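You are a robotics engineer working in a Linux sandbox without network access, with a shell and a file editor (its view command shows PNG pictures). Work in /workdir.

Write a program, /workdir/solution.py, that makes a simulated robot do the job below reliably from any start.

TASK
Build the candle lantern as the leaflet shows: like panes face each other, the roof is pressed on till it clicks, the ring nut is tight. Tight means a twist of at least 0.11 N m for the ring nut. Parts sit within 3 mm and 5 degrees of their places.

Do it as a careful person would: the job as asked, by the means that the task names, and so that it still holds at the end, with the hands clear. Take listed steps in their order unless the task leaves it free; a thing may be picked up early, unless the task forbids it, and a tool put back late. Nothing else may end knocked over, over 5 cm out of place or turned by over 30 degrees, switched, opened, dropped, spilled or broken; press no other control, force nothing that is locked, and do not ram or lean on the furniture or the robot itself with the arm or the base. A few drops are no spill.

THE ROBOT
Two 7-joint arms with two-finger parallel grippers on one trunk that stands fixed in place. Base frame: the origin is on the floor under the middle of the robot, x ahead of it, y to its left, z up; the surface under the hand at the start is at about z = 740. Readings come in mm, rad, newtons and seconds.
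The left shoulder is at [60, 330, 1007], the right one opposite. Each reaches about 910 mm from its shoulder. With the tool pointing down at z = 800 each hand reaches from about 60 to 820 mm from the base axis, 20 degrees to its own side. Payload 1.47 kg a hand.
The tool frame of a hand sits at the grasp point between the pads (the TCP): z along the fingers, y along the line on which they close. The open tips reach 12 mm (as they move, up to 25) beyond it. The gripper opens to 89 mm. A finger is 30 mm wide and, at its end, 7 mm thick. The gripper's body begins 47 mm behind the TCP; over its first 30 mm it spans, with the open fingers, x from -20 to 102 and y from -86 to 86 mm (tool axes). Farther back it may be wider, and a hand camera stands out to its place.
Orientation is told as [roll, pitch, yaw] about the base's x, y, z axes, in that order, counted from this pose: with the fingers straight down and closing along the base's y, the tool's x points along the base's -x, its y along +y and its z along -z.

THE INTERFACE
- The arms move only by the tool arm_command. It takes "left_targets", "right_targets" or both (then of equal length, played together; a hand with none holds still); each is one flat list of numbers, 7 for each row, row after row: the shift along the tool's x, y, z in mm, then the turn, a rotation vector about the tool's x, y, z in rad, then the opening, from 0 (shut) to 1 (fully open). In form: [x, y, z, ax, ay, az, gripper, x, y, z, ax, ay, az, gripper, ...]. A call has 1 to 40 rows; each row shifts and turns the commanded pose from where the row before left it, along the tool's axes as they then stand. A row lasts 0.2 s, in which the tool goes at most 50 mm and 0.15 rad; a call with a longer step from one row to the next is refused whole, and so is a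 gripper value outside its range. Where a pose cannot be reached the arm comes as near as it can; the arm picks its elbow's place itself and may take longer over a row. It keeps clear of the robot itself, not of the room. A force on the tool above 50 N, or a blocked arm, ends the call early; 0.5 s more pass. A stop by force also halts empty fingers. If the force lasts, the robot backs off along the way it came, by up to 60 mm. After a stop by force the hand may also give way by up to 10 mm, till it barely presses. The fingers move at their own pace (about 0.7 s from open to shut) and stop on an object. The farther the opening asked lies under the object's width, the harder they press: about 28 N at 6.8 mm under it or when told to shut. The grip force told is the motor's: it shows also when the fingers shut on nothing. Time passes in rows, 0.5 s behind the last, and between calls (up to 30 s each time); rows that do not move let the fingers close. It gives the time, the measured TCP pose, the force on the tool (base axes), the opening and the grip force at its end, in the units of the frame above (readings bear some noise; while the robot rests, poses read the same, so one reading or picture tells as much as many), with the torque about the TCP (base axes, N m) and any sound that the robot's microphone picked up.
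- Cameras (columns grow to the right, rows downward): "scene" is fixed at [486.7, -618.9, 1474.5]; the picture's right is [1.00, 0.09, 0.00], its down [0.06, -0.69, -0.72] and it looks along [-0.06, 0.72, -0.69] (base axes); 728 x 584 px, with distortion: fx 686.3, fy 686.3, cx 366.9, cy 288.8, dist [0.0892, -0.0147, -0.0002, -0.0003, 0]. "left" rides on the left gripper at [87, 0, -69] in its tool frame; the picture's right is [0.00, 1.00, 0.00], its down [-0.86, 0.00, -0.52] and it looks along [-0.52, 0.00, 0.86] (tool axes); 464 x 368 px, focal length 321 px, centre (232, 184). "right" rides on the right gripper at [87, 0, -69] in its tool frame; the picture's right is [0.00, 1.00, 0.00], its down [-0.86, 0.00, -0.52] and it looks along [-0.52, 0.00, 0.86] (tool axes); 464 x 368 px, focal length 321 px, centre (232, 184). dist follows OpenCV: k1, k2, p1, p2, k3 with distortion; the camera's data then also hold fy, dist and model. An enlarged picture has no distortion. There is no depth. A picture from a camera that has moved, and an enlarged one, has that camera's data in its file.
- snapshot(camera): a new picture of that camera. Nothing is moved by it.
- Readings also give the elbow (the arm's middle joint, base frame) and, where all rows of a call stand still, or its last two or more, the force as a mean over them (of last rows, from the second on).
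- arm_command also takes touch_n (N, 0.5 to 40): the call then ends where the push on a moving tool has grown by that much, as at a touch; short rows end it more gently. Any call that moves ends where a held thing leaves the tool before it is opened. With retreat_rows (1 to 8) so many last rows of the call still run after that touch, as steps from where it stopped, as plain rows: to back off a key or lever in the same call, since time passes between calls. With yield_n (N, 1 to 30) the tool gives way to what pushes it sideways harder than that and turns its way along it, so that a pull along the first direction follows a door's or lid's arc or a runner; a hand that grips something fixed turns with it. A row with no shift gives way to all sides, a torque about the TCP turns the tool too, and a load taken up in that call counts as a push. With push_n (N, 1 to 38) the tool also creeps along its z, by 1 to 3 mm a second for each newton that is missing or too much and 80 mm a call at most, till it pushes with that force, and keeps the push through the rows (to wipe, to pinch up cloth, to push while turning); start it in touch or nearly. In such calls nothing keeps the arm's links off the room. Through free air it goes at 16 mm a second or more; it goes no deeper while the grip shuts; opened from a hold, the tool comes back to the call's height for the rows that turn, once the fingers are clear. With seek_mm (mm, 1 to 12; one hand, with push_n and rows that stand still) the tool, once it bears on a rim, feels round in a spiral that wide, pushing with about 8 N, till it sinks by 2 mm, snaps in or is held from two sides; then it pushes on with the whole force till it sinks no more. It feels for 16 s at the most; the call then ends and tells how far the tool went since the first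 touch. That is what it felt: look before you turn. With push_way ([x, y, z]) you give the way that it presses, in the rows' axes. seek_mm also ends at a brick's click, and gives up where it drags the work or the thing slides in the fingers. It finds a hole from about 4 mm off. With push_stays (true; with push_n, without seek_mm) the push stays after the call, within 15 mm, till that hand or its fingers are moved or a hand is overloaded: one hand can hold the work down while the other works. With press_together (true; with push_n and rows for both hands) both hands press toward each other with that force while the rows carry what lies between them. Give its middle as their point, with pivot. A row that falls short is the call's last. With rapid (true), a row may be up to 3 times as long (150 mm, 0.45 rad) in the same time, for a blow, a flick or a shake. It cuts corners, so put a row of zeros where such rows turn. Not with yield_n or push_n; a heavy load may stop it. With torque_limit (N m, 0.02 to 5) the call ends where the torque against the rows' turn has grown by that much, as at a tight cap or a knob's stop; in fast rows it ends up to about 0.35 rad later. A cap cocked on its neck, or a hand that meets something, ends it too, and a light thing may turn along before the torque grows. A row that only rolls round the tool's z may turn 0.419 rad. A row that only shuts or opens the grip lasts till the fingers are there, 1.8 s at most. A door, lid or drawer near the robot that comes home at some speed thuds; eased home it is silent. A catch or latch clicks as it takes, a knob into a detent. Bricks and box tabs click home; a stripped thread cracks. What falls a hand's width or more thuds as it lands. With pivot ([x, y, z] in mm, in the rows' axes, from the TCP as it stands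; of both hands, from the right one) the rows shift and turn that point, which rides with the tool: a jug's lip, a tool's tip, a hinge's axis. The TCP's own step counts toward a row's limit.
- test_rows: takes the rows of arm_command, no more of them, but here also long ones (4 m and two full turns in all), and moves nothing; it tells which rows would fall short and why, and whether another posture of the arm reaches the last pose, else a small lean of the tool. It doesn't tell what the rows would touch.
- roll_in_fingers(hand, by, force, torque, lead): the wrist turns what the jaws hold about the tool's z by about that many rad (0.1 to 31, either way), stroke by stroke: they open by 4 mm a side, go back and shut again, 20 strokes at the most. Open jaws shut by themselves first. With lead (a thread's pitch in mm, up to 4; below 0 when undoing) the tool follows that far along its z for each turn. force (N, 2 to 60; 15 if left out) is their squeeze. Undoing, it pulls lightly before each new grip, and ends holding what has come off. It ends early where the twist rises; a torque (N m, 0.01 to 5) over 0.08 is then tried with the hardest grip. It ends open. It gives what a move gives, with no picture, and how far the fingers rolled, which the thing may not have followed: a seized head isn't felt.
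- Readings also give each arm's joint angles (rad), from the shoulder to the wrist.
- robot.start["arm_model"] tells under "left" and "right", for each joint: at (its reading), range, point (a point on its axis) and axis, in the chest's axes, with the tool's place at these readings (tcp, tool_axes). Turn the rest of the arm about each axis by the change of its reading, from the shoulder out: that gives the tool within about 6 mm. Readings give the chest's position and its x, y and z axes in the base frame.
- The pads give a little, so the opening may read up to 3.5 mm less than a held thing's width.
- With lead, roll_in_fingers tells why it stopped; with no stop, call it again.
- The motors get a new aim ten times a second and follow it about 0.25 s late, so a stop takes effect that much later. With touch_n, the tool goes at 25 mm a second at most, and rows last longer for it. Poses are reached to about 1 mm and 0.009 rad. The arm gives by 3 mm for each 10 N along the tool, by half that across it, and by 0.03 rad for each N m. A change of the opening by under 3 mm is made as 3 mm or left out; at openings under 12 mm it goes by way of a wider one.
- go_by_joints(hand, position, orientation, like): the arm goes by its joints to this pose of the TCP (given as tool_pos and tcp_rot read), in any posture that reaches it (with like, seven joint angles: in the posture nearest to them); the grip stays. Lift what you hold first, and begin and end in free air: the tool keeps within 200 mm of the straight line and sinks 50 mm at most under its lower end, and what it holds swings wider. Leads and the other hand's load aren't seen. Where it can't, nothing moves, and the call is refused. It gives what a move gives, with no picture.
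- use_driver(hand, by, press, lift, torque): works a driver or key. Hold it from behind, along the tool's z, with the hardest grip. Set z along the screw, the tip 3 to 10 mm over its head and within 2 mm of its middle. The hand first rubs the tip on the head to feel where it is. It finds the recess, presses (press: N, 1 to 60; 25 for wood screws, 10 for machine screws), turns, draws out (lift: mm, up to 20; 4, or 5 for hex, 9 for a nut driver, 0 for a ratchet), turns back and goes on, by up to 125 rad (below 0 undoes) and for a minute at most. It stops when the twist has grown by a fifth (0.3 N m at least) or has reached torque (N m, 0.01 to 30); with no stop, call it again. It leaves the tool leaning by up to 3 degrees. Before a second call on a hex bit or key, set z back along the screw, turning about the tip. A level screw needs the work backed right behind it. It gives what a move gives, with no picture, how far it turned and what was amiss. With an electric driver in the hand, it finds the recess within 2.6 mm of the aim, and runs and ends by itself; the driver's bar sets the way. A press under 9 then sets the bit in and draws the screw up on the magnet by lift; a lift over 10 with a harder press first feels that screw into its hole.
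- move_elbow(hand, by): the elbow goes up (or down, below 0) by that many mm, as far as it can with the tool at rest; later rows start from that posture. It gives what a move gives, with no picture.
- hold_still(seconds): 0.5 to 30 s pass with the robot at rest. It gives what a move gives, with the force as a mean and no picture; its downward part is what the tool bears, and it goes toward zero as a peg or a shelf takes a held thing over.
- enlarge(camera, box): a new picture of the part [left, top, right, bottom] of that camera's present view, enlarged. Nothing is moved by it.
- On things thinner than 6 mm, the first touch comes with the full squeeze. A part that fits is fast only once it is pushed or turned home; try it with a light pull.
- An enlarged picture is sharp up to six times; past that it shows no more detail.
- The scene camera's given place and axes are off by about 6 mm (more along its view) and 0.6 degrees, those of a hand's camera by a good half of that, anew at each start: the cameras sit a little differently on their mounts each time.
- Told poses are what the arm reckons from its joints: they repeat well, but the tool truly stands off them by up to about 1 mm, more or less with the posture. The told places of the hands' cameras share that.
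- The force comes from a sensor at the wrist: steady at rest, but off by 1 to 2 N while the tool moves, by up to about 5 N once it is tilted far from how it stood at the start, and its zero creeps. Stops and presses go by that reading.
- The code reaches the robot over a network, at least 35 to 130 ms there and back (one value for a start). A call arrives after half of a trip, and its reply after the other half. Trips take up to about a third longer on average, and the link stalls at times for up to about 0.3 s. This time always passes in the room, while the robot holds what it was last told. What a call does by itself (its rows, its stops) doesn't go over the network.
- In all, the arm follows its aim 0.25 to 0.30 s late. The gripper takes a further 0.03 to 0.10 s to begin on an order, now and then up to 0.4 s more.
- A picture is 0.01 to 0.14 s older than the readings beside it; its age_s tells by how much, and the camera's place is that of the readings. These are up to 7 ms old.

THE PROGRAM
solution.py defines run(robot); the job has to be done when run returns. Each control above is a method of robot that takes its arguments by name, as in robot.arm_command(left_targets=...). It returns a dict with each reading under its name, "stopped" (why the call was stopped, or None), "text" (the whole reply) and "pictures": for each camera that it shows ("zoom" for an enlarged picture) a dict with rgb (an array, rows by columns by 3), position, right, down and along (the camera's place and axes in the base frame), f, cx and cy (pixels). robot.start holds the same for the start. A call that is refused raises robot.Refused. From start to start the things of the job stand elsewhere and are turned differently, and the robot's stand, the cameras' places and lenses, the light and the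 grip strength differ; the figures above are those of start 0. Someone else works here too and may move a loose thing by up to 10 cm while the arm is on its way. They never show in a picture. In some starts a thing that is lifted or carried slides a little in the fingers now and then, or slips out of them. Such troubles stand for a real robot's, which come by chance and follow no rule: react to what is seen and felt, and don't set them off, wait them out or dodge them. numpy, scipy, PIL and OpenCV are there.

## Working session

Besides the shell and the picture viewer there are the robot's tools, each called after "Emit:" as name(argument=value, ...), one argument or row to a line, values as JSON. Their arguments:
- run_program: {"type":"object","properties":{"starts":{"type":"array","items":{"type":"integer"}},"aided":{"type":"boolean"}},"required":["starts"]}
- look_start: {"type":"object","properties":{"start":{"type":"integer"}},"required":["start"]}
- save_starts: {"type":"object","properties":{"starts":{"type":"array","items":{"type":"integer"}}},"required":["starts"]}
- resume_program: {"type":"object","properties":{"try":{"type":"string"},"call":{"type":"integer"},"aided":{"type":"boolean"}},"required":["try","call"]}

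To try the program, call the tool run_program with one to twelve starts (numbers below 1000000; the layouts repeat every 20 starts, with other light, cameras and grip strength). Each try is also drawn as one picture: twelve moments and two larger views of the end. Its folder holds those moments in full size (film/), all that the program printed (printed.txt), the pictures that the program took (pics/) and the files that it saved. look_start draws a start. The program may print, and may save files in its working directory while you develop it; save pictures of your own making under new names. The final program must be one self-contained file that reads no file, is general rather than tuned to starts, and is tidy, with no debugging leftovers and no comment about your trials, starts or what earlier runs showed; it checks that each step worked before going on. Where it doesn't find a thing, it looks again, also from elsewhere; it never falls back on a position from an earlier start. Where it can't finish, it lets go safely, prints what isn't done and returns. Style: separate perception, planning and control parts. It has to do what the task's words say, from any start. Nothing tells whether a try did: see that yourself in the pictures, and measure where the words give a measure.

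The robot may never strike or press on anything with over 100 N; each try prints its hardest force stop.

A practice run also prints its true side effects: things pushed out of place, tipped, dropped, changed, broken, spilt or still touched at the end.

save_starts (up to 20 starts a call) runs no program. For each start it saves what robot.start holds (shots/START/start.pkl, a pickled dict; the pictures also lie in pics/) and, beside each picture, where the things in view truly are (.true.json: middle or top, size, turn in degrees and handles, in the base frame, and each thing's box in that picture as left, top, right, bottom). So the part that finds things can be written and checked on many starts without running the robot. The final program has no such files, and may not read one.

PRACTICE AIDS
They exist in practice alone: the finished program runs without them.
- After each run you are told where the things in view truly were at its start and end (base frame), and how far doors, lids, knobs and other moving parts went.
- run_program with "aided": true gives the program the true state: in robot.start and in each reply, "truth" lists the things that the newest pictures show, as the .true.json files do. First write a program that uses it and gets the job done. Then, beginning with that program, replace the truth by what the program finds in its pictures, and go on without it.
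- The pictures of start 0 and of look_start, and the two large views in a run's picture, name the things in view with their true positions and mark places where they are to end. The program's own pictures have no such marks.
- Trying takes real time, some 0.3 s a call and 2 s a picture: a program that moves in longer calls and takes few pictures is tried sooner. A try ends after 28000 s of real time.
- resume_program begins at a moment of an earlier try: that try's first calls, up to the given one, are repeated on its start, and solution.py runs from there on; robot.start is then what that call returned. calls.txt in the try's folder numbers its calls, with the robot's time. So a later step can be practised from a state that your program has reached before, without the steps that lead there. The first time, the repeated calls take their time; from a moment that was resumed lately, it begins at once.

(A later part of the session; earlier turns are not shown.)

```bash
cd /workdir && cat src/c_vision.py
```

```text
# ======================================================================================
# Perception: pictures, colours, and fitting a shape's outline to a picture
# ======================================================================================

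CAMERA_TILT = 0.54323
CAMERA_MOUNT = pose((86.6, 0, -69.5), np.column_stack([Y, turn(-CAMERA_TILT * Y) @ -X, turn(-CAMERA_TILT * Y) @ Z]))
PICTURE_SIZE = np.array([464, 368])

Fit = namedtuple("Fit", "pose quality count")


def ramp(value, zero, one):
    return np.clip((value - zero) / (one - zero), 0, 1)


def log_colours(rgb):
    """Redness, yellowness and brightness, as log ratios that shading leaves alone."""
    log = np.log(rgb + 12.0)
    return log[..., 0] - log[..., 1], log[..., 1] - log[..., 2], log.mean(-1)


def commonest_tint(rgb):
    """Redness and yellowness of the surface that fills most of a picture."""
    tints = np.column_stack([channel.ravel() for channel in log_colours(cv2.blur(rgb, (5, 5))[::3, ::3])[:2]])
    counts, reds, yellows = np.histogram2d(*tints.T, bins=np.arange(-0.2, 0.6, 0.01))
    counts[:, yellows[:-1] < 0.09] = 0
    red, yellow = np.unravel_index(cv2.GaussianBlur(counts, (0, 0), 1.0).argmax(), counts.shape)
    near = np.linalg.norm(tints - (reds[red], yellows[yellow]), axis=1) < 0.04
    return np.median(tints[near], axis=0)


def disc(radius):
    return cv2.getStructuringElement(cv2.MORPH_ELLIPSE, (2 * int(radius) + 1,) * 2)


def hulls(pixels, solid):
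    """For each convex piece, the indices of the corners that form its outline."""
    return [start + cv2.convexHull(pixels[start:end].astype(np.float32), returnPoints=False)[:, 0]
            for start, end in solid.spans]


def paint(pixels, solid, shape):
    mask = np.zeros(shape, np.uint8)
    for hull in hulls(pixels, solid):
        cv2.fillConvexPoly(mask, np.round(np.clip(pixels[hull], -2e4, 2e4) * 16).astype(np.int32), 1, cv2.LINE_8, 4)
    return mask


class Picture:
    """A picture with its camera's pose; `hidden` marks what the hand's own fingers cover."""

    def __init__(self, shot, tool, mount, width, tint):
        self.rgb = cv2.GaussianBlur(shot["rgb"].astype(np.float32), (0, 0), 0.8)
        self.shape = self.rgb.shape[:2]
        self.focal = shot["f"]
        self.centre = np.array([shot["cx"], shot["cy"]]) - 0.5
        self.tool, self.camera, self.width, self.tint = tool, tool @ mount, width, tint

    def project(self, points):
        seen = carry(inverse(self.camera), points)
        return self.focal * seen[:, :2] / np.maximum(seen[:, 2:], 5.0) + self.centre

    def on_level(self, pixels, z):
        pixels = np.atleast_2d(pixels)
        rays = np.column_stack([(pixels - self.centre) / self.focal, np.ones(len(pixels))]) @ self.camera[:3, :3].T
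        return self.camera[:3, 3] + rays * (z - self.camera[2, 3]) / np.minimum(rays[:, 2:], -0.05)

    def scale(self, point):
        """Pixels per mm at a point."""
        return self.focal / max(carry(inverse(self.camera), point)[2], 20.0)

    def shows(self, points):
        spots = self.project(points).round().astype(int)
        return np.all((spots >= 0) & (spots < self.shape[::-1])) and not self.hidden[spots[:, 1], spots[:, 0]].any()

    def sample(self, image, points):
        """An image's values where the points appear."""
        spots = self.project(points).astype(np.float32)
        return cv2.remap(image, spots[None, :, 0], spots[None, :, 1], cv2.INTER_LINEAR, borderMode=cv2.BORDER_REPLICATE)[0]

    def silhouette(self, solid, at):
        return paint(self.project(carry(at, solid.points)), solid, self.shape)

    @cached_property
    def hidden(self):
        fingers = Solid(finger_tips(self.width).pieces + finger_roots(self.width).pieces)
        return cv2.dilate(self.silhouette(fingers, self.tool), disc(2 + self.focal / 250))

    @cached_property
    def colours(self):
        """Redness, yellowness and brightness, counted from the table's."""
        red, yellow, bright = log_colours(self.rgb)
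        red, yellow = red - self.tint[0], yellow - self.tint[1]
        table = (np.hypot(red, yellow) < 0.05).astype(np.float32)
        usual = np.median(bright[table > 0]) if table.mean() > 0.02 else np.percentile(bright, 85)
        size = (int(self.focal / 4),) * 2
        local = (cv2.blur(table * bright, size) + 0.02 * usual) / (cv2.blur(table, size) + 0.02)
        return red, yellow, bright - local

    def likeness(self, colour):
        """For each pixel, from 0 to 1, how well it has the named colour."""
        red, yellow, bright = self.colours
        hue, strength = np.degrees(np.arctan2(yellow, red)), np.hypot(red, yellow)

        def tinted(low, high, least):
            return ramp(hue, low - 4, low + 4) * ramp(hue, high + 4, high - 4) * ramp(strength, 0.7 * least, 1.3 * least)

        if colour == "dark":
            return np.maximum(ramp(yellow, -0.06, -0.12) * ramp(bright, -0.05, -0.25),
                              ramp(bright, -0.7, -1.0) * ramp(yellow, 0.12, 0.04))
        if colour == "pale":
            return ramp(bright - 4 * yellow, 0.15, 0.35) * ramp(bright, -0.45, -0.25) * ramp(strength, 0.3, 0.22)
        if colour == "table":
            return ramp(strength, 0.075, 0.045) * ramp(bright, -0.7, -0.5)
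        return tinted(*{"brass": (61, 100, 0.27), "copper": (10, 50, 0.28), "orange": (30, 72, 0.42),
                        "green": (100, 170, 0.25), "rack": (5, 170, 0.09)}[colour])

    def contrast(self, colour):
        """A picture that is higher on things of that colour than on what lies round them."""
        if colour == "dark":
            return -self.rgb.mean(2) / 100
        red, yellow, bright = self.colours
        return {"pale": 0.5 * bright - 3 * np.abs(yellow + 0.12), "brass": yellow, "copper": red, "green": yellow - red,
                "orange": red + yellow, "rack": np.hypot(red, yellow) - 0.3 * bright}[colour].astype(np.float32)


def outline(picture, solid, at, hidden):
    """Evenly spaced points of the solid's visible outline: their place on the solid, pixel and normal."""
    pixels = picture.project(carry(at, solid.points))
    points, normals = [], []
    for start in hulls(pixels, solid):
        end = np.roll(start, -1)
        sides = pixels[end] - pixels[start]
        lengths = np.linalg.norm(sides, axis=1) + 1e-9
        passed = np.r_[0, np.cumsum(lengths)]
        marks = np.arange(2.0, min(passed[-1], 8000), 4.0)
        side = np.searchsorted(passed, marks) - 1
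        share = ((marks - passed[side]) / lengths[side])[:, None]
        points.append(solid.points[start[side]] * (1 - share) + solid.points[end[side]] * share)
        normals.append(sides[side][:, ::-1] * (1, -1) / lengths[side, None])
    points, normals = np.vstack(points), np.vstack(normals)
    spots = picture.project(carry(at, points))
    size = np.array(picture.shape[::-1])
    covered = paint(pixels, solid, picture.shape)
    keep = np.all((spots > 4) & (spots < size - 5), axis=1)
    for mask, reach in ((hidden, 0), (hidden, 3), (covered, 1.5), (covered, 4)):
        column, row = np.clip(np.round(spots + reach * normals).astype(int), 0, size - 1).T
        keep &= mask[row, column] == 0
    return points[keep], spots[keep], normals[keep]


def nearest_edges(image, spots, normals, reach):
    """Along each normal, the offset and strength of the best edge. A grey image has to fall outward."""
    steps = np.arange(-reach - 1, reach + 1.01, 0.5)
    grid = (spots[:, None] + steps[:, None] * normals[:, None]).astype(np.float32)
    profiles = cv2.remap(image, grid[..., 0], grid[..., 1], cv2.INTER_CUBIC, borderMode=cv2.BORDER_REPLICATE)
    falls = profiles[:, :-2] - profiles[:, 2:]
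    if falls.ndim == 3:
        falls = np.linalg.norm(falls, axis=2) / 170
    steps = steps[1:-1]
    best = (falls * np.exp(-0.5 * (steps / reach) ** 2))[:, 1:-1].argmax(1) + 1
    before, peak, after = (falls[np.arange(len(best)), best + k] for k in (-1, 0, 1))
    offsets = steps[best] + 0.5 * np.clip(0.5 * (before - after) / np.minimum(before - 2 * peak + after, -1e-9), -1, 1)
    return offsets, peak


def fit_outlines(sightings, at, colour, spread, reach, about=None, tolerance=0.35):
    """Moves a pose till the outline lies on the pictures' edges.

    sightings: (picture, solid, hidden mask) triples. spread: how far the pose may be off along and about
    the axes of `about`. reach: how far (mm) to search for edges. The quality is the share of the outline
    that ends within `tolerance` (mm) of an edge.
    """
    about = pose(at[:3, 3]) if about is None else about
    relative, spread = inverse(about) @ at, np.maximum(spread, 1e-6)
    contrasts = [picture.contrast(colour) for picture, _, _ in sightings]
    change, quality, count = np.zeros(6), 0.0, 0
    reaches = [reach, reach, reach / 2, reach / 4, reach / 8, 0, 0, 0]
    for reach in reaches:
        at = about @ pose(change[:3], turn(change[3:])) @ relative
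        slopes, offsets, widths, good = [], [], [], []
        for (picture, solid, hidden), contrast in zip(sightings, contrasts):
            points, spots, normals = outline(picture, solid, at, hidden)
            if len(points) == 0:
                continue
            scale = picture.scale(carry(at, points.mean(0)))
            search = max(reach * scale, 2.5)
            offset, strength = nearest_edges(contrast if reach or colour == "dark" else picture.rgb, spots, normals, search)
            points = carry(at, points)
            seen = carry(inverse(picture.camera), points)
            pull = np.column_stack([normals, -np.sum(normals * seen[:, :2], 1) / seen[:, 2]]) * picture.focal / seen[:, 2:]
            pull = pull @ picture.camera[:3, :3].T @ about[:3, :3]
            arms = carry(inverse(about), points) - change[:3]
            sharp = strength > 0.012
            slopes.append(np.hstack([pull, np.cross(arms, pull)])[sharp])
            offsets.append(offset[sharp])
            widths.append(np.full(sharp.sum(), search / 4))
            good.append(sharp & (np.abs(offset) < np.clip(tolerance * scale, 0.8, 1.8)))
        if sum(map(len, offsets)) < 8:
            return Fit(at, 0.0, 0)
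        slopes, offsets, widths, good = map(np.concatenate, (slopes, offsets, widths, good))
        step = np.zeros(6)
        for _ in range(6):
            weights = 1 / (1 + ((offsets - slopes @ step) / widths) ** 2) / (2 * widths) ** 2
            step = np.linalg.solve(slopes.T @ (slopes * weights[:, None]) + np.diag(spread ** -2.0),
                                   slopes.T @ (weights * offsets) - change / spread ** 2)
        change, quality, count = change + step, good.mean(), len(good)
    return Fit(about @ pose(change[:3], turn(change[3:])) @ relative, quality, count)


def calibrate(shots):
    """Finds where a hand's camera really sits from (picture data, opening) pairs that show its fingers."""
    mount, widths, quality = CAMERA_MOUNT, [width for _, width in shots], 0.0

    def sighting(shot, width):
        picture = Picture(shot, np.eye(4), mount, width, None)
        return picture, finger_tips(width), picture.silhouette(finger_roots(width), np.eye(4))

    for reach in (7.0, 2.5, 0.6, 0.6):
        sightings = [sighting(shot, width) for (shot, _), width in zip(shots, widths)]
        spread = (3, 3, 3, 0.006, 0.006, 0.006)
        fit = fit_outlines(sightings, np.eye(4), "dark", spread, reach, about=mount, tolerance=0.1)
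        mount, quality = inverse(fit.pose) @ mount, fit.quality
        if reach < 3:
            for told in {width for _, width in shots}:
                same = [k for k, (_, width) in enumerate(shots) if width == told]
                correction = opening_error([sighting(shots[k][0], widths[k]) for k in same])
                for k in same:
                    widths[k] = min(widths[k] + correction, told + 0.8)
    return Fit(mount, quality, fit.count)


def opening_error(sightings):
    """By how much the fingers stand wider than their pictures were drawn."""
    slopes, offsets = [], []
    for picture, tips, hidden in sightings:
        points, spots, normals = outline(picture, tips, np.eye(4), hidden)
        if len(points):
            advance = (finger_advance(picture.width + 0.1) - finger_advance(picture.width)) / 0.1
            wider = points + np.outer(np.sign(points[:, 1]) / 2, Y) + advance * Z
            slopes.append(np.sum((picture.project(wider) - spots) * normals, 1))
            offsets.append(nearest_edges(picture.contrast("dark"), spots, normals, 3.0)[0])
    slopes, offsets = np.concatenate(slopes), np.concatenate(offsets)
    telling = np.abs(slopes) > 1.0
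    return float(np.median(offsets[telling] / slopes[telling])) if telling.any() else 0.0


# ======================================================================================
# Perception: finding things on the table
# ======================================================================================

def blobs(mask, least):
    """Masks of the connected patches of at least that many pixels, largest first."""
    _, labels, stats, _ = cv2.connectedComponentsWithStats(mask.astype(np.uint8))
    areas = stats[:, cv2.CC_STAT_AREA]
    return [labels == k for k in np.argsort(-areas) if k and areas[k] >= least]


def pixels_of(mask):
    return np.argwhere(mask)[:, ::-1]


def filled(mask):
    result = np.zeros(mask.shape, np.uint8)
    if mask.any():
        cv2.fillConvexPoly(result, cv2.convexHull(pixels_of(mask).astype(np.int32)), 1)
    return result


def table_patches(picture):
    table = cv2.morphologyEx((picture.likeness("table") > 0.5).astype(np.uint8), cv2.MORPH_OPEN, disc(3))
    return blobs(table & (1 - picture.hidden), 2500)


def paper_patches(picture):
    """Light grey patches too large to be the candle that lie beyond the table's near edge."""
    table = np.any(table_patches(picture) or [np.zeros(picture.shape, bool)], axis=0)
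    if not table.any():
        return []
    red, yellow, bright = log_colours(picture.rgb)
    paper = (yellow - picture.tint[1] < -0.065) & (bright > np.median(bright[table]) - 0.2)
    paper = cv2.morphologyEx(paper.astype(np.uint8) & (1 - picture.hidden), cv2.MORPH_OPEN, disc(1))
    near_edge = picture.on_level(pixels_of(table)[::7], TABLE)[:, 0].min()
    spots = [(patch, picture.on_level(pixels_of(patch), TABLE + 54))
             for patch in blobs(cv2.morphologyEx(paper, cv2.MORPH_CLOSE, disc(2)), 400)]
    return [patch for patch, spot in spots if np.ptp(spot, axis=0).max() > 95 and spot[:, 0].min() > near_edge + 60]


def search_area(picture):
    """The part of a picture that shows the table top, without the leaflet's drawings."""
    area = filled(np.any(table_patches(picture) or [np.zeros(picture.shape, bool)], axis=0))
    for patch in paper_patches(picture):
        area &= 1 - filled(patch)
    return area


def agreement(picture, likeness, solid, at):
    """How well colour fills the silhouette and stops at its rim, and which share of it is in view."""
    inside = picture.silhouette(solid, at)
    if inside.sum() < 20:
        return 0.0, 0.0
    pixels = picture.project(carry(at, solid.points))
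    whole = cv2.contourArea(cv2.convexHull(pixels.astype(np.float32)))
    rim = cv2.dilate(inside, disc(max(2, 5 * picture.scale(at[:3, 3])))) & (1 - inside) & (1 - picture.hidden)
    seen = inside & (1 - picture.hidden)
    if seen.sum() < 20 or rim.sum() < 10:
        return 0.0, 0.0
    share = seen.sum() / inside.sum() * min(1.0, filled(inside).sum() / whole)
    return likeness[seen > 0].mean() - likeness[rim > 0].mean(), share


def slide_into_place(picture, likeness, solid, at, reach):
    """Slides a silhouette over the picture by up to `reach` mm; gives the best score and its pose."""
    middle = carry(at, solid.middle)
    scale = picture.scale(middle)
    rim, reach = int(max(2, 5 * scale)), int(reach * scale) + 1
    pixels = picture.project(carry(at, solid.points))
    corner = np.floor(pixels.min(0)).astype(int) - rim - 1
    size = np.ceil(pixels.max(0)).astype(int) - corner + rim + 2
    if size.max() > 900:
        return -1.0, at
    inside = paint(pixels - corner, solid, tuple(size[::-1])).astype(np.float32)
    around = cv2.dilate(inside, disc(rim)) - inside
    vote = ((2 * likeness - 1) * (1 - picture.hidden)).astype(np.float32)
    window = cv2.warpAffine(vote, np.c_[np.eye(2), reach - corner], tuple(map(int, size + 2 * reach)))
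    scores = cv2.matchTemplate(window, inside / inside.sum() - around / around.sum(), cv2.TM_CCORR) / 2
    _, best, _, spot = cv2.minMaxLoc(scores)
    target = picture.on_level(picture.project([middle]) + np.array(spot) - reach, middle[2])[0]
    return best, shifted(at, target - middle)


def support(views, solid, at):
    """How well a pose explains all (picture, likeness) pairs; less where few of them show it."""
    scores, shares = np.transpose([agreement(*view, solid, at) for view in views])
    return np.average(scores, weights=shares ** 3) * min(1.0, 0.6 + shares.sum() / 2) if shares.max() > 0.45 else 0.0


def poses_on_patch(picture, likeness, patch, kind, rest):
    """The few poses in which a thing, resting on the table in that way, best covers a patch of its colour."""
    solid, symmetry = kind.solid, kind.symmetry if rest is ON_FOOT else 2 * np.pi
    middle = carry(rest, solid.middle)
    spots = picture.on_level(pixels_of(patch), TABLE + middle[2])
    x, y, _ = picture.on_level(pixels_of(patch).mean(0), TABLE + middle[2])[0]
    reach = 0.3 * np.ptp(solid.points, axis=0).max() + 0.3 * np.ptp(spots, axis=0).max()

    def slid(starts, reach):
        found = [slide_into_place(picture, likeness, solid, at, reach) for at in starts]
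        return [at for _, at in sorted(found, key=lambda entry: -entry[0])]

    yaws = np.arange(0, symmetry, np.radians(10)) if symmetry else [0.0]
    rough = slid([upright(x, y, TABLE, yaw) @ pose(-middle * (1, 1, 0)) @ rest for yaw in yaws], reach)
    return [slid([turned(at, carry(at, solid.middle), yaw) for yaw in ((-0.06, 0, 0.06) if symmetry else (0,))], 8)[0]
            for at in rough[:3]]


def search(pictures, kind, rests, areas):
    """The poses on the table, within the robot's reach, that best explain the pictures, as (score, pose), best first."""
    views = [(picture, picture.likeness(kind.colour)) for picture in pictures]
    least = 0.12 * np.prod(np.sort(np.ptp(kind.solid.points, axis=0))[1:])
    poses = []
    for (picture, likeness), area in zip(views, areas):
        scale = picture.scale(picture.on_level(picture.centre, TABLE)[0])
        for patch in blobs((likeness > 0.5) & (area > 0) & (picture.hidden == 0), least * scale ** 2)[:6]:
            poses += [at for rest in rests for at in poses_on_patch(picture, likeness, patch, kind, rest)]
    return sorted(((support(views, kind.solid, at), at) for at in poses if np.linalg.norm(at[:2, 3]) < 850),
                  key=lambda entry: -entry[0])


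def find_leaflet(pictures):
    """The leaning board as (solid, pose), from its lower edge; what is not seen of its width is added on both sides."""
    rims = [np.zeros((0, 2))]
    for picture in pictures:
        table = picture.likeness("table") > 0.5
        for patch in paper_patches(picture):
            rim = (cv2.dilate(filled(patch), disc(2)) > filled(patch)) & table
            rims.append(picture.on_level(pixels_of(rim), TABLE)[:, :2])
    rim = np.vstack(rims)
    if len(rim) < 60:
        return None

    def edge(yaw):
        along, across = (rim @ turn(yaw * Z)[:2, :2]).T
        offset = np.percentile(across, 10)
        return yaw, offset, along[np.abs(across - offset) < 5]

    yaw, offset, along = max(map(edge, np.radians(np.arange(-130, -50))), key=lambda found: len(found[2]))
    half = max(215.0, 425.0 - np.ptp(along) / 2)
    board = Solid([loft((-half, half, 0, 193, 0), (-half, half, 131, 137, 266))])
    return board, upright(0, 0, TABLE, yaw) @ pose(((along.min() + along.max()) / 2, offset, 0))


def top_edge_support(pictures, colour, at):
    """How clearly, from 0 to 1, a pane's top edge shows in all pictures. In the frame its faces show little colour."""
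    lines = [carry(at, [(x, y, 93) for x in range(-30, 31, 3)]) for y in range(-8, 9)]
    scores = []
    for picture in pictures:
        if picture.shows(lines[8]):
            contrast = picture.contrast(colour)
            across = [np.median(picture.sample(contrast, line)) for line in lines]
            scores.append(ramp(max(across[5:12]) - max(min(across), 0), 0.1, 0.4))
    return min(scores, default=0.0)


def panes_in_rack(pictures, rack):
    """(colour, pose) for each slot of the rack that holds a pane."""
    slots = [rack @ pose((0, y, RACK_FLOOR)) for y in RACK_SLOTS]
    votes, weights = np.zeros((len(slots), 2)), np.zeros(len(slots))
    upper = Solid([block(-36, 36, -1.5, 1.5, 25, 90)])
    for picture in pictures:
        likenesses = [picture.likeness(colour) for colour in ("orange", "green")]
        covers = [picture.silhouette(PANE, slot) for slot in slots]
        for k, slot in enumerate(slots):
            others = np.any(covers[:k] + covers[k + 1:], axis=0)
            own = (picture.silhouette(upper, slot) > 0) & ~others & (picture.hidden == 0)
            votes[k] += [likeness[own].sum() for likeness in likenesses]
            weights[k] += own.sum()
    return [(("orange", "green")[vote.argmax()], slot) for vote, weight, slot in zip(votes, weights, slots)
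            if vote.max() > 0.3 * weight > 0]
```

```bash
cd /workdir && cat src/d_bench.py
```

```text
# ======================================================================================
# Perception: the hands' cameras, and what is known to stand where
# ======================================================================================

FAIR_SCORE = 0.3
GOOD_FIT = 0.55


class Eye:
    """The camera on one hand."""

    def __init__(self, link, arm):
        self.link, self.arm = link, arm
        self.lens = link.robot.start["pictures"][arm.hand]
        self.mount, self.tint = CAMERA_MOUNT, None

    def shoot(self, box=None):
        if box is None:
            return self.link.call("snapshot", camera=self.arm.hand)["pictures"][self.arm.hand]
        return self.link.call("enlarge", camera=self.arm.hand, box=[int(edge) for edge in box])["pictures"]["zoom"]

    def look(self, box=None):
        shot = self.shoot(box)
        left, _, right = np.linalg.svd(np.column_stack([shot["right"], shot["down"], shot["along"]]))
        tool = pose(self.arm.read("tool_pos"), left @ right @ CAMERA_MOUNT[:3, :3].T)
        if self.tint is None:
            self.tint = commonest_tint(shot["rgb"].astype(np.float32))
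        return Picture(shot, tool, self.mount, self.arm.width, self.tint)

    def look_at(self, solid, at, margin):
        """An enlarged picture of a shape with `margin` mm round it."""
        seen = carry(inverse(self.arm.measured() @ self.mount), carry(at, solid.points))
        scales = self.lens["f"] / np.maximum(seen[:, 2:], 20.0)
        pixels = seen[:, :2] * scales + (self.lens["cx"], self.lens["cy"])
        low = np.clip((pixels - margin * scales).min(0), 0, PICTURE_SIZE)
        high = np.clip((pixels + margin * scales).max(0), 0, PICTURE_SIZE)
        size = PICTURE_SIZE * np.clip(((high - low) / PICTURE_SIZE).max(), 1 / 6, 1)
        corner = np.clip((low + high - size) / 2, 0, PICTURE_SIZE - size)
        return self.look(None if size[0] > 420 else [*corner, *(corner + size)])


class Thing:
    def __init__(self, kind, at, in_lantern=False):
        self.kind, self.pose, self.in_lantern = kind, at, in_lantern

    @property
    def body(self):
        return self.kind.solid, self.pose

    @property
    def middle(self):
        return carry(self.pose, self.kind.solid.middle)

    @property
    def lowest(self):
        return carry(self.pose, self.kind.solid.points)[:, 2].min()

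    @property
    def lying(self):
        return tilt_of(self.pose) > 0.8


class Bench:
    """The frame with the parts built into it, the loose parts, the rack and the leaflet."""

    def __init__(self):
        self.frame = self.rack = self.leaflet = None
        self.loose = []
        self.built = []
        self.table = np.zeros((0, 2))

    def wanted(self):
        """Names of the parts still to be built in."""
        return ORDER[len(self.built):]

    def open_seats(self, kind):
        """The poses in the frame in which a part may end. Like panes face each other, unlike ones are neighbours."""
        seats = [upright(0, 0, SEATS[kind.solid].home, yaw) for yaw in QUARTERS]
        if kind.solid is not PANE:
            return seats
        panes = [(other is kind, seat[:2, 3]) for other, seat in self.built if other.solid is PANE]

        def free(groove):
            gaps = [(alike, np.linalg.norm(groove[:2, 3] - place)) for alike, place in panes]
            return all(gap > 80 if alike else 40 < gap < 80 for alike, gap in gaps)

        return [groove for seat in seats for flip in (0, np.pi) if free(groove := seat @ upright(0, PANE_OFFSET, 0, flip))]

    def lantern(self):
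        """The frame and its parts as (solid, pose) pairs."""
        if self.frame is None:
            return []
        parts = [(BASE, np.eye(4))] + [(POST, upright(0, 0, 0, yaw)) for yaw in QUARTERS]
        parts += [(kind.solid, seat) for kind, seat in self.built]
        parts += [(STUD, seat) for solid, seat in parts if solid is ROOF]
        return [(solid, self.frame.pose @ seat) for solid, seat in parts]

    def shell(self):
        """The lantern's dark outer shape as it now is."""
        roof = [carry(seat, piece) for kind, seat in self.built if kind.solid is ROOF for piece in ROOF.pieces]
        return Solid(FRAME.pieces + roof + [loft(square(47, 12), square(47, 104))]) if roof else FRAME

    def surroundings(self, *without):
        """All but the lantern, as (solid, pose) pairs."""
        things = [thing for thing in self.loose + [self.rack] if thing and thing not in without]
        return [thing.body for thing in things] + ([self.leaflet] if self.leaflet else [])

    def bodies(self, *without):
        return self.lantern() + self.surroundings(*without)

    def loose_ones(self, name):
        return [thing for thing in self.loose if thing.kind.name == name]


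def cover(picture, bodies):
    """What the fingers and the given (solid, pose) pairs take up in a picture."""
    mask = np.zeros(picture.shape, np.uint8)
    for solid, at in bodies:
        mask |= picture.silhouette(solid, at)
    return picture.hidden | cv2.dilate(mask, disc(1 + picture.focal / 200))


def in_front_of(picture, body, bodies):
    """Those of the bodies that rise well over the given one's foot and stand no farther from the camera."""
    def distance(solid, at):
        return np.linalg.norm((carry(at, solid.middle) - picture.camera[:3, 3])[:2])

    def height(solid, at, share):
        heights = carry(at, solid.points)[:, 2]
        return heights.min() + share * np.ptp(heights)

    return [other for other in bodies if distance(*other) < distance(*body) + 5 and height(*other, 1) > height(*body, 0.25)]


def find_things(pictures, kinds, known, fallen):
    """The best places for the kinds such that no two share a place, nor one of the `known` bodies'.

    `fallen` has a (score, thing) pair for a part that may have been dropped, into the lantern or onto any of its sides.
    """
    areas = [search_area(picture) for picture in pictures]

    def overlap(a, b):
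        return any(solid.distance(carry(inverse(at) @ other_at, [other.middle]))[0] < 3
                   for (solid, at), (other, other_at) in ((a, b), (b, a)))

    choices = []
    for kind in kinds:
        dropped = [(score, thing) for score, thing in fallen if thing.kind is kind]
        candidates = [(score, thing) for score, thing in dropped if score > FAIR_SCORE]
        for score, at in search(pictures, kind, kind.rests if dropped else kind.rests[:1], areas):
            taken = known + [thing.body for _, thing in candidates]
            if score > FAIR_SCORE and len(candidates) < 3 and not any(overlap((kind.solid, at), body) for body in taken):
                candidates.append((score, Thing(kind, at)))
        choices.append(candidates + [(0.0, None)])
    things = [thing for candidates in choices for _, thing in candidates if thing]
    clashes = {pair for pair in itertools.combinations(things, 2) if overlap(pair[0].body, pair[1].body)}
    best = max((choice for choice in itertools.product(*choices)
                if clashes.isdisjoint(itertools.combinations([thing for _, thing in choice], 2))),
               key=lambda choice: sum(score for score, _ in choice))
    return {thing.kind.name: thing for _, thing in best if thing}


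def fallen_in(pictures, bench, kind):
    """(score, thing) for the place near its seat where a part most likely is, if it has slipped over the lantern."""
    seats = [bench.frame.pose @ seat for seat in bench.open_seats(kind)]
    if kind.solid is PANE:
        found = [(top_edge_support(pictures, kind.colour, at), at) for at in seats]
    else:
        views = [(picture, picture.likeness(kind.colour)) for picture in pictures]
        starts = [seats[0] @ upright(0, 0, 3, yaw) for yaw in np.arange(0, kind.symmetry or 0.1, np.pi / 8)]
        slid = [slide_into_place(*view, kind.solid, at, 15)[1] for view in views for at in starts]
        found = [(support(views, kind.solid, at), at) for at in starts + slid]
    score, at = max(found, key=lambda entry: entry[0])
    return score, Thing(kind, at, in_lantern=True)


def lantern_in_place(pictures, bench, kind):
    """Whether wide pictures show the lantern where it was last measured, with or without that part on it."""
    part = kind.solid, bench.frame.pose @ bench.open_seats(kind)[0]
    sightings = [(picture, bench.shell(), cover(picture, [part])) for picture in pictures]
    fit = fit_outlines(sightings, bench.frame.pose, "dark", (3, 3, 1, 0, 0, 0.05), 4.0, tolerance=1.5)
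    return fit.quality > 0.5 and apart(fit.pose, bench.frame.pose)[0] < 6


def read_bench(pictures, bench):
    """Finds everything anew in wide pictures of the table. Tells whether nothing is missing."""
    wanted = bench.wanted()
    due, outside = KINDS[wanted[0]], KINDS["frame"]._replace(solid=bench.shell())
    kinds = [KINDS[name] for name in ["rack"] + wanted if KINDS[name].solid is not PANE]
    standing = bench.frame is not None and lantern_in_place(pictures, bench, due)
    known, fallen = ([(outside.solid, bench.frame.pose)], [fallen_in(pictures, bench, due)]) if standing else ([], [])
    found = find_things(pictures, kinds if standing else kinds + [outside], known, fallen)
    frame, bench.rack = found.pop("frame", None), found.pop("rack", None)
    if frame:
        change = 0.0 if bench.frame is None else yaw_of(bench.frame.pose) - yaw_of(frame.pose)
        bench.frame = Thing(KINDS["frame"], frame.pose @ upright(0, 0, 0, change - wrap(change, np.pi / 2)))
    panes = panes_in_rack(pictures, bench.rack.pose) if bench.rack else []
    bench.loose = list(found.values()) + [Thing(KINDS[f"{colour} pane"], at) for colour, at in panes]
    if due.solid is PANE and len(bench.loose_ones(due.name)) < wanted.count(due.name):
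        bench.loose += find_things(pictures, [due], known + bench.bodies(), fallen).values()
    bench.leaflet = bench.leaflet or find_leaflet(pictures)
    things = [thing for thing in bench.loose + [bench.frame, bench.rack] if thing]
    bench.table = np.vstack([bench.table] + [carry(thing.pose, thing.kind.solid.points)[:, :2] for thing in things])
    return bool((standing or frame) and bench.rack) and sorted(thing.kind.name for thing in bench.loose) == sorted(wanted)


def measure_thing(picture, thing, others):
    """Fits a part in a close picture of the place where it is expected."""
    solid, colour = thing.kind.solid, thing.kind.colour
    if solid is PANE and thing.in_lantern:
        return Fit(thing.pose, top_edge_support([picture], colour, thing.pose), 1)
    score, slid = slide_into_place(picture, picture.likeness(colour), solid, thing.pose, 9)
    if score < 0.25:
        return Fit(thing.pose, 0.0, 0)
    in_rack = solid is PANE and not thing.lying

    def fit(at, spread):
        in_slot = [(Solid([block(-44, 44, -4, 4, -2, 20)]), at)] if in_rack else []
        sighting = picture, solid, cover(picture, in_front_of(picture, thing.body, others) + in_slot)
        return fit_outlines([sighting], at, colour, spread, 3.0, about=upright(*carry(at, solid.middle), yaw_of(at)))

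    spread = (5, 5, 3 if thing.in_lantern else 0.7, 0, 0, 0.15 if thing.kind.symmetry or thing.lying else 0)
    fits = [fit(slid, spread), fit(thing.pose, spread)]
    if in_rack and max(fit.quality for fit in fits) < 0.85:
        fits += [fit(thing.pose @ stand, (3, 3, 1, 0.02, 0.02, 0.02)) for stand in ASKEW]
    return max(fits, key=lambda fit: fit.quality)


def measure_dropped(eye, thing, others):
    """Fits a part that may rest on any side, seen from above. The ends of a lying candle differ only by the wick."""
    kind, picture = thing.kind, eye.look_at(*thing.body, 35)
    likeness, patch = picture.likeness(kind.colour), picture.silhouette(*thing.body)
    starts = [Thing(kind, at) for rest in kind.rests for at in poses_on_patch(picture, likeness, patch, kind, rest)]
    fit = max((measure_thing(picture, start, others) for start in starts), key=lambda fit: fit.quality)
    thing = Thing(kind, fit.pose)
    if not thing.lying or kind.solid is not CANDLE:
        return fit
    picture = eye.look_at(*thing.body, 13)
    fit = measure_thing(picture, thing, others)

    def wick(at):
        middle, left, right = (picture.sample(picture.rgb, carry(at, [(x, 0, z) for z in range(58, 63)])) for x in (0, -3, 3))
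        return np.abs(middle - left).sum() + np.abs(middle - right).sum()

    return fit._replace(pose=max(fit.pose, turned(fit.pose, carry(fit.pose, CANDLE.middle), np.pi), key=wick))


def measure_pane_in_hand(eye, kind, in_hand):
    """A held pane is seen edge-on, as a stripe. A longer one has slid down, a shorter one sits farther from the camera."""
    heights = np.arange(-45, 30, 0.5)
    lines = [np.column_stack([np.full(len(heights), -40.5), np.full(len(heights), y), heights]) for y in (0, -5, 5)]
    picture = eye.look_at(Solid(lines), eye.arm.measured() @ in_hand, 4)
    contrast = picture.contrast(kind.colour)
    middle, left, right = (picture.sample(contrast, carry(picture.tool @ in_hand, line)) for line in lines)
    stripe = ramp(middle - np.maximum(np.minimum(left, right), 0), 0.1, 0.3)
    end = max(range(16, len(heights) - 24), key=lambda end: np.sum(stripe[end:] - 0.5))
    score, longer = stripe[end:end + 24].mean() - stripe[:end].mean(), 3.0 - heights[end]
    return Fit(shifted(in_hand, longer * (Z if longer > 2.5 else 0.3 * X if longer < -3.5 else 0)), score, len(heights))


def measure_in_hand(eye, kind, in_hand):
    """Fits a held part, which may have slid or turned between the pads. The pose is in the tool frame."""
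    if kind.solid is PANE and tilt_of(in_hand) > 2.5:
        return measure_pane_in_hand(eye, kind, in_hand)
    picture = eye.look_at(kind.solid, eye.arm.measured() @ in_hand, 14)
    spread = (1, 0.1, 3, 0, 0.02, 0.05 if kind.solid is ROOF else 0)

    def fit(down, tilt):
        start = picture.tool @ pose(down * Z, turn(tilt * Y)) @ in_hand
        return fit_outlines([(picture, kind.solid, picture.hidden)], start, kind.colour, spread, 3.0, about=picture.tool)

    best = fit(0, 0)
    if best.quality < 0.75:
        best = max([best] + [fit(down, tilt) for down in range(0, 21, 5) for tilt in (-0.07, 0, 0.07)],
                   key=lambda fit: fit.quality)
    return best._replace(pose=inverse(picture.tool) @ best.pose)


def measure_lantern(eye, bench, held, reach):
    """Fits the outline of the frame, and of the roof once that is on, past the `held` bodies."""
    frame, solid = bench.frame.pose, bench.shell()
    picture = eye.look_at(solid, frame, 10 + reach)
    parts = [(kind.solid, frame @ seat) for kind, seat in bench.built if kind.solid not in (PANE, ROOF)]
    hidden = cover(picture, held + parts + in_front_of(picture, bench.frame.body, bench.surroundings()))
    return fit_outlines([(picture, solid, hidden)], frame, "dark", (reach, reach, 0.7, 0, 0, reach / 50), reach)


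def measure_stud(eye, bench):
    """Places the lantern by the roof's stud, seen from nearly straight above, where its height hardly matters."""
    kind, seat = bench.built[-1]
    frame = bench.frame.pose
    stud = Solid([lathe((3, 156 if kind.solid is ROOF else 168), (3, 175.2), (2.3, 176), sides=20)])
    picture = eye.look_at(stud, frame, 12 if kind.solid is ROOF else 30)
    if kind.solid is ROOF:
        _, frame = slide_into_place(picture, picture.likeness("brass"), stud, frame, 9)
        return fit_outlines([(picture, stud, picture.hidden)], frame, "brass", (3, 3, 0, 0, 0, 0), 1.5)
    _, cowl = slide_into_place(picture, picture.likeness(kind.colour), COWL, frame @ seat, 9)
    rough = fit_outlines([(picture, COWL, picture.hidden)], cowl, kind.colour, (3, 3, 1.5, 0, 0, 0), 3.0)
    under_cowl = rough.pose @ inverse(seat)
    fine = fit_outlines([(picture, stud, picture.hidden)], under_cowl, "brass", (0.8, 0.8, 0, 0, 0, 0), 1.2)
    found = fine.pose if fine.quality > GOOD_FIT else under_cowl
    return rough._replace(pose=shifted(frame, (found - frame)[:3, 3] * (1, 1, 0)))
```

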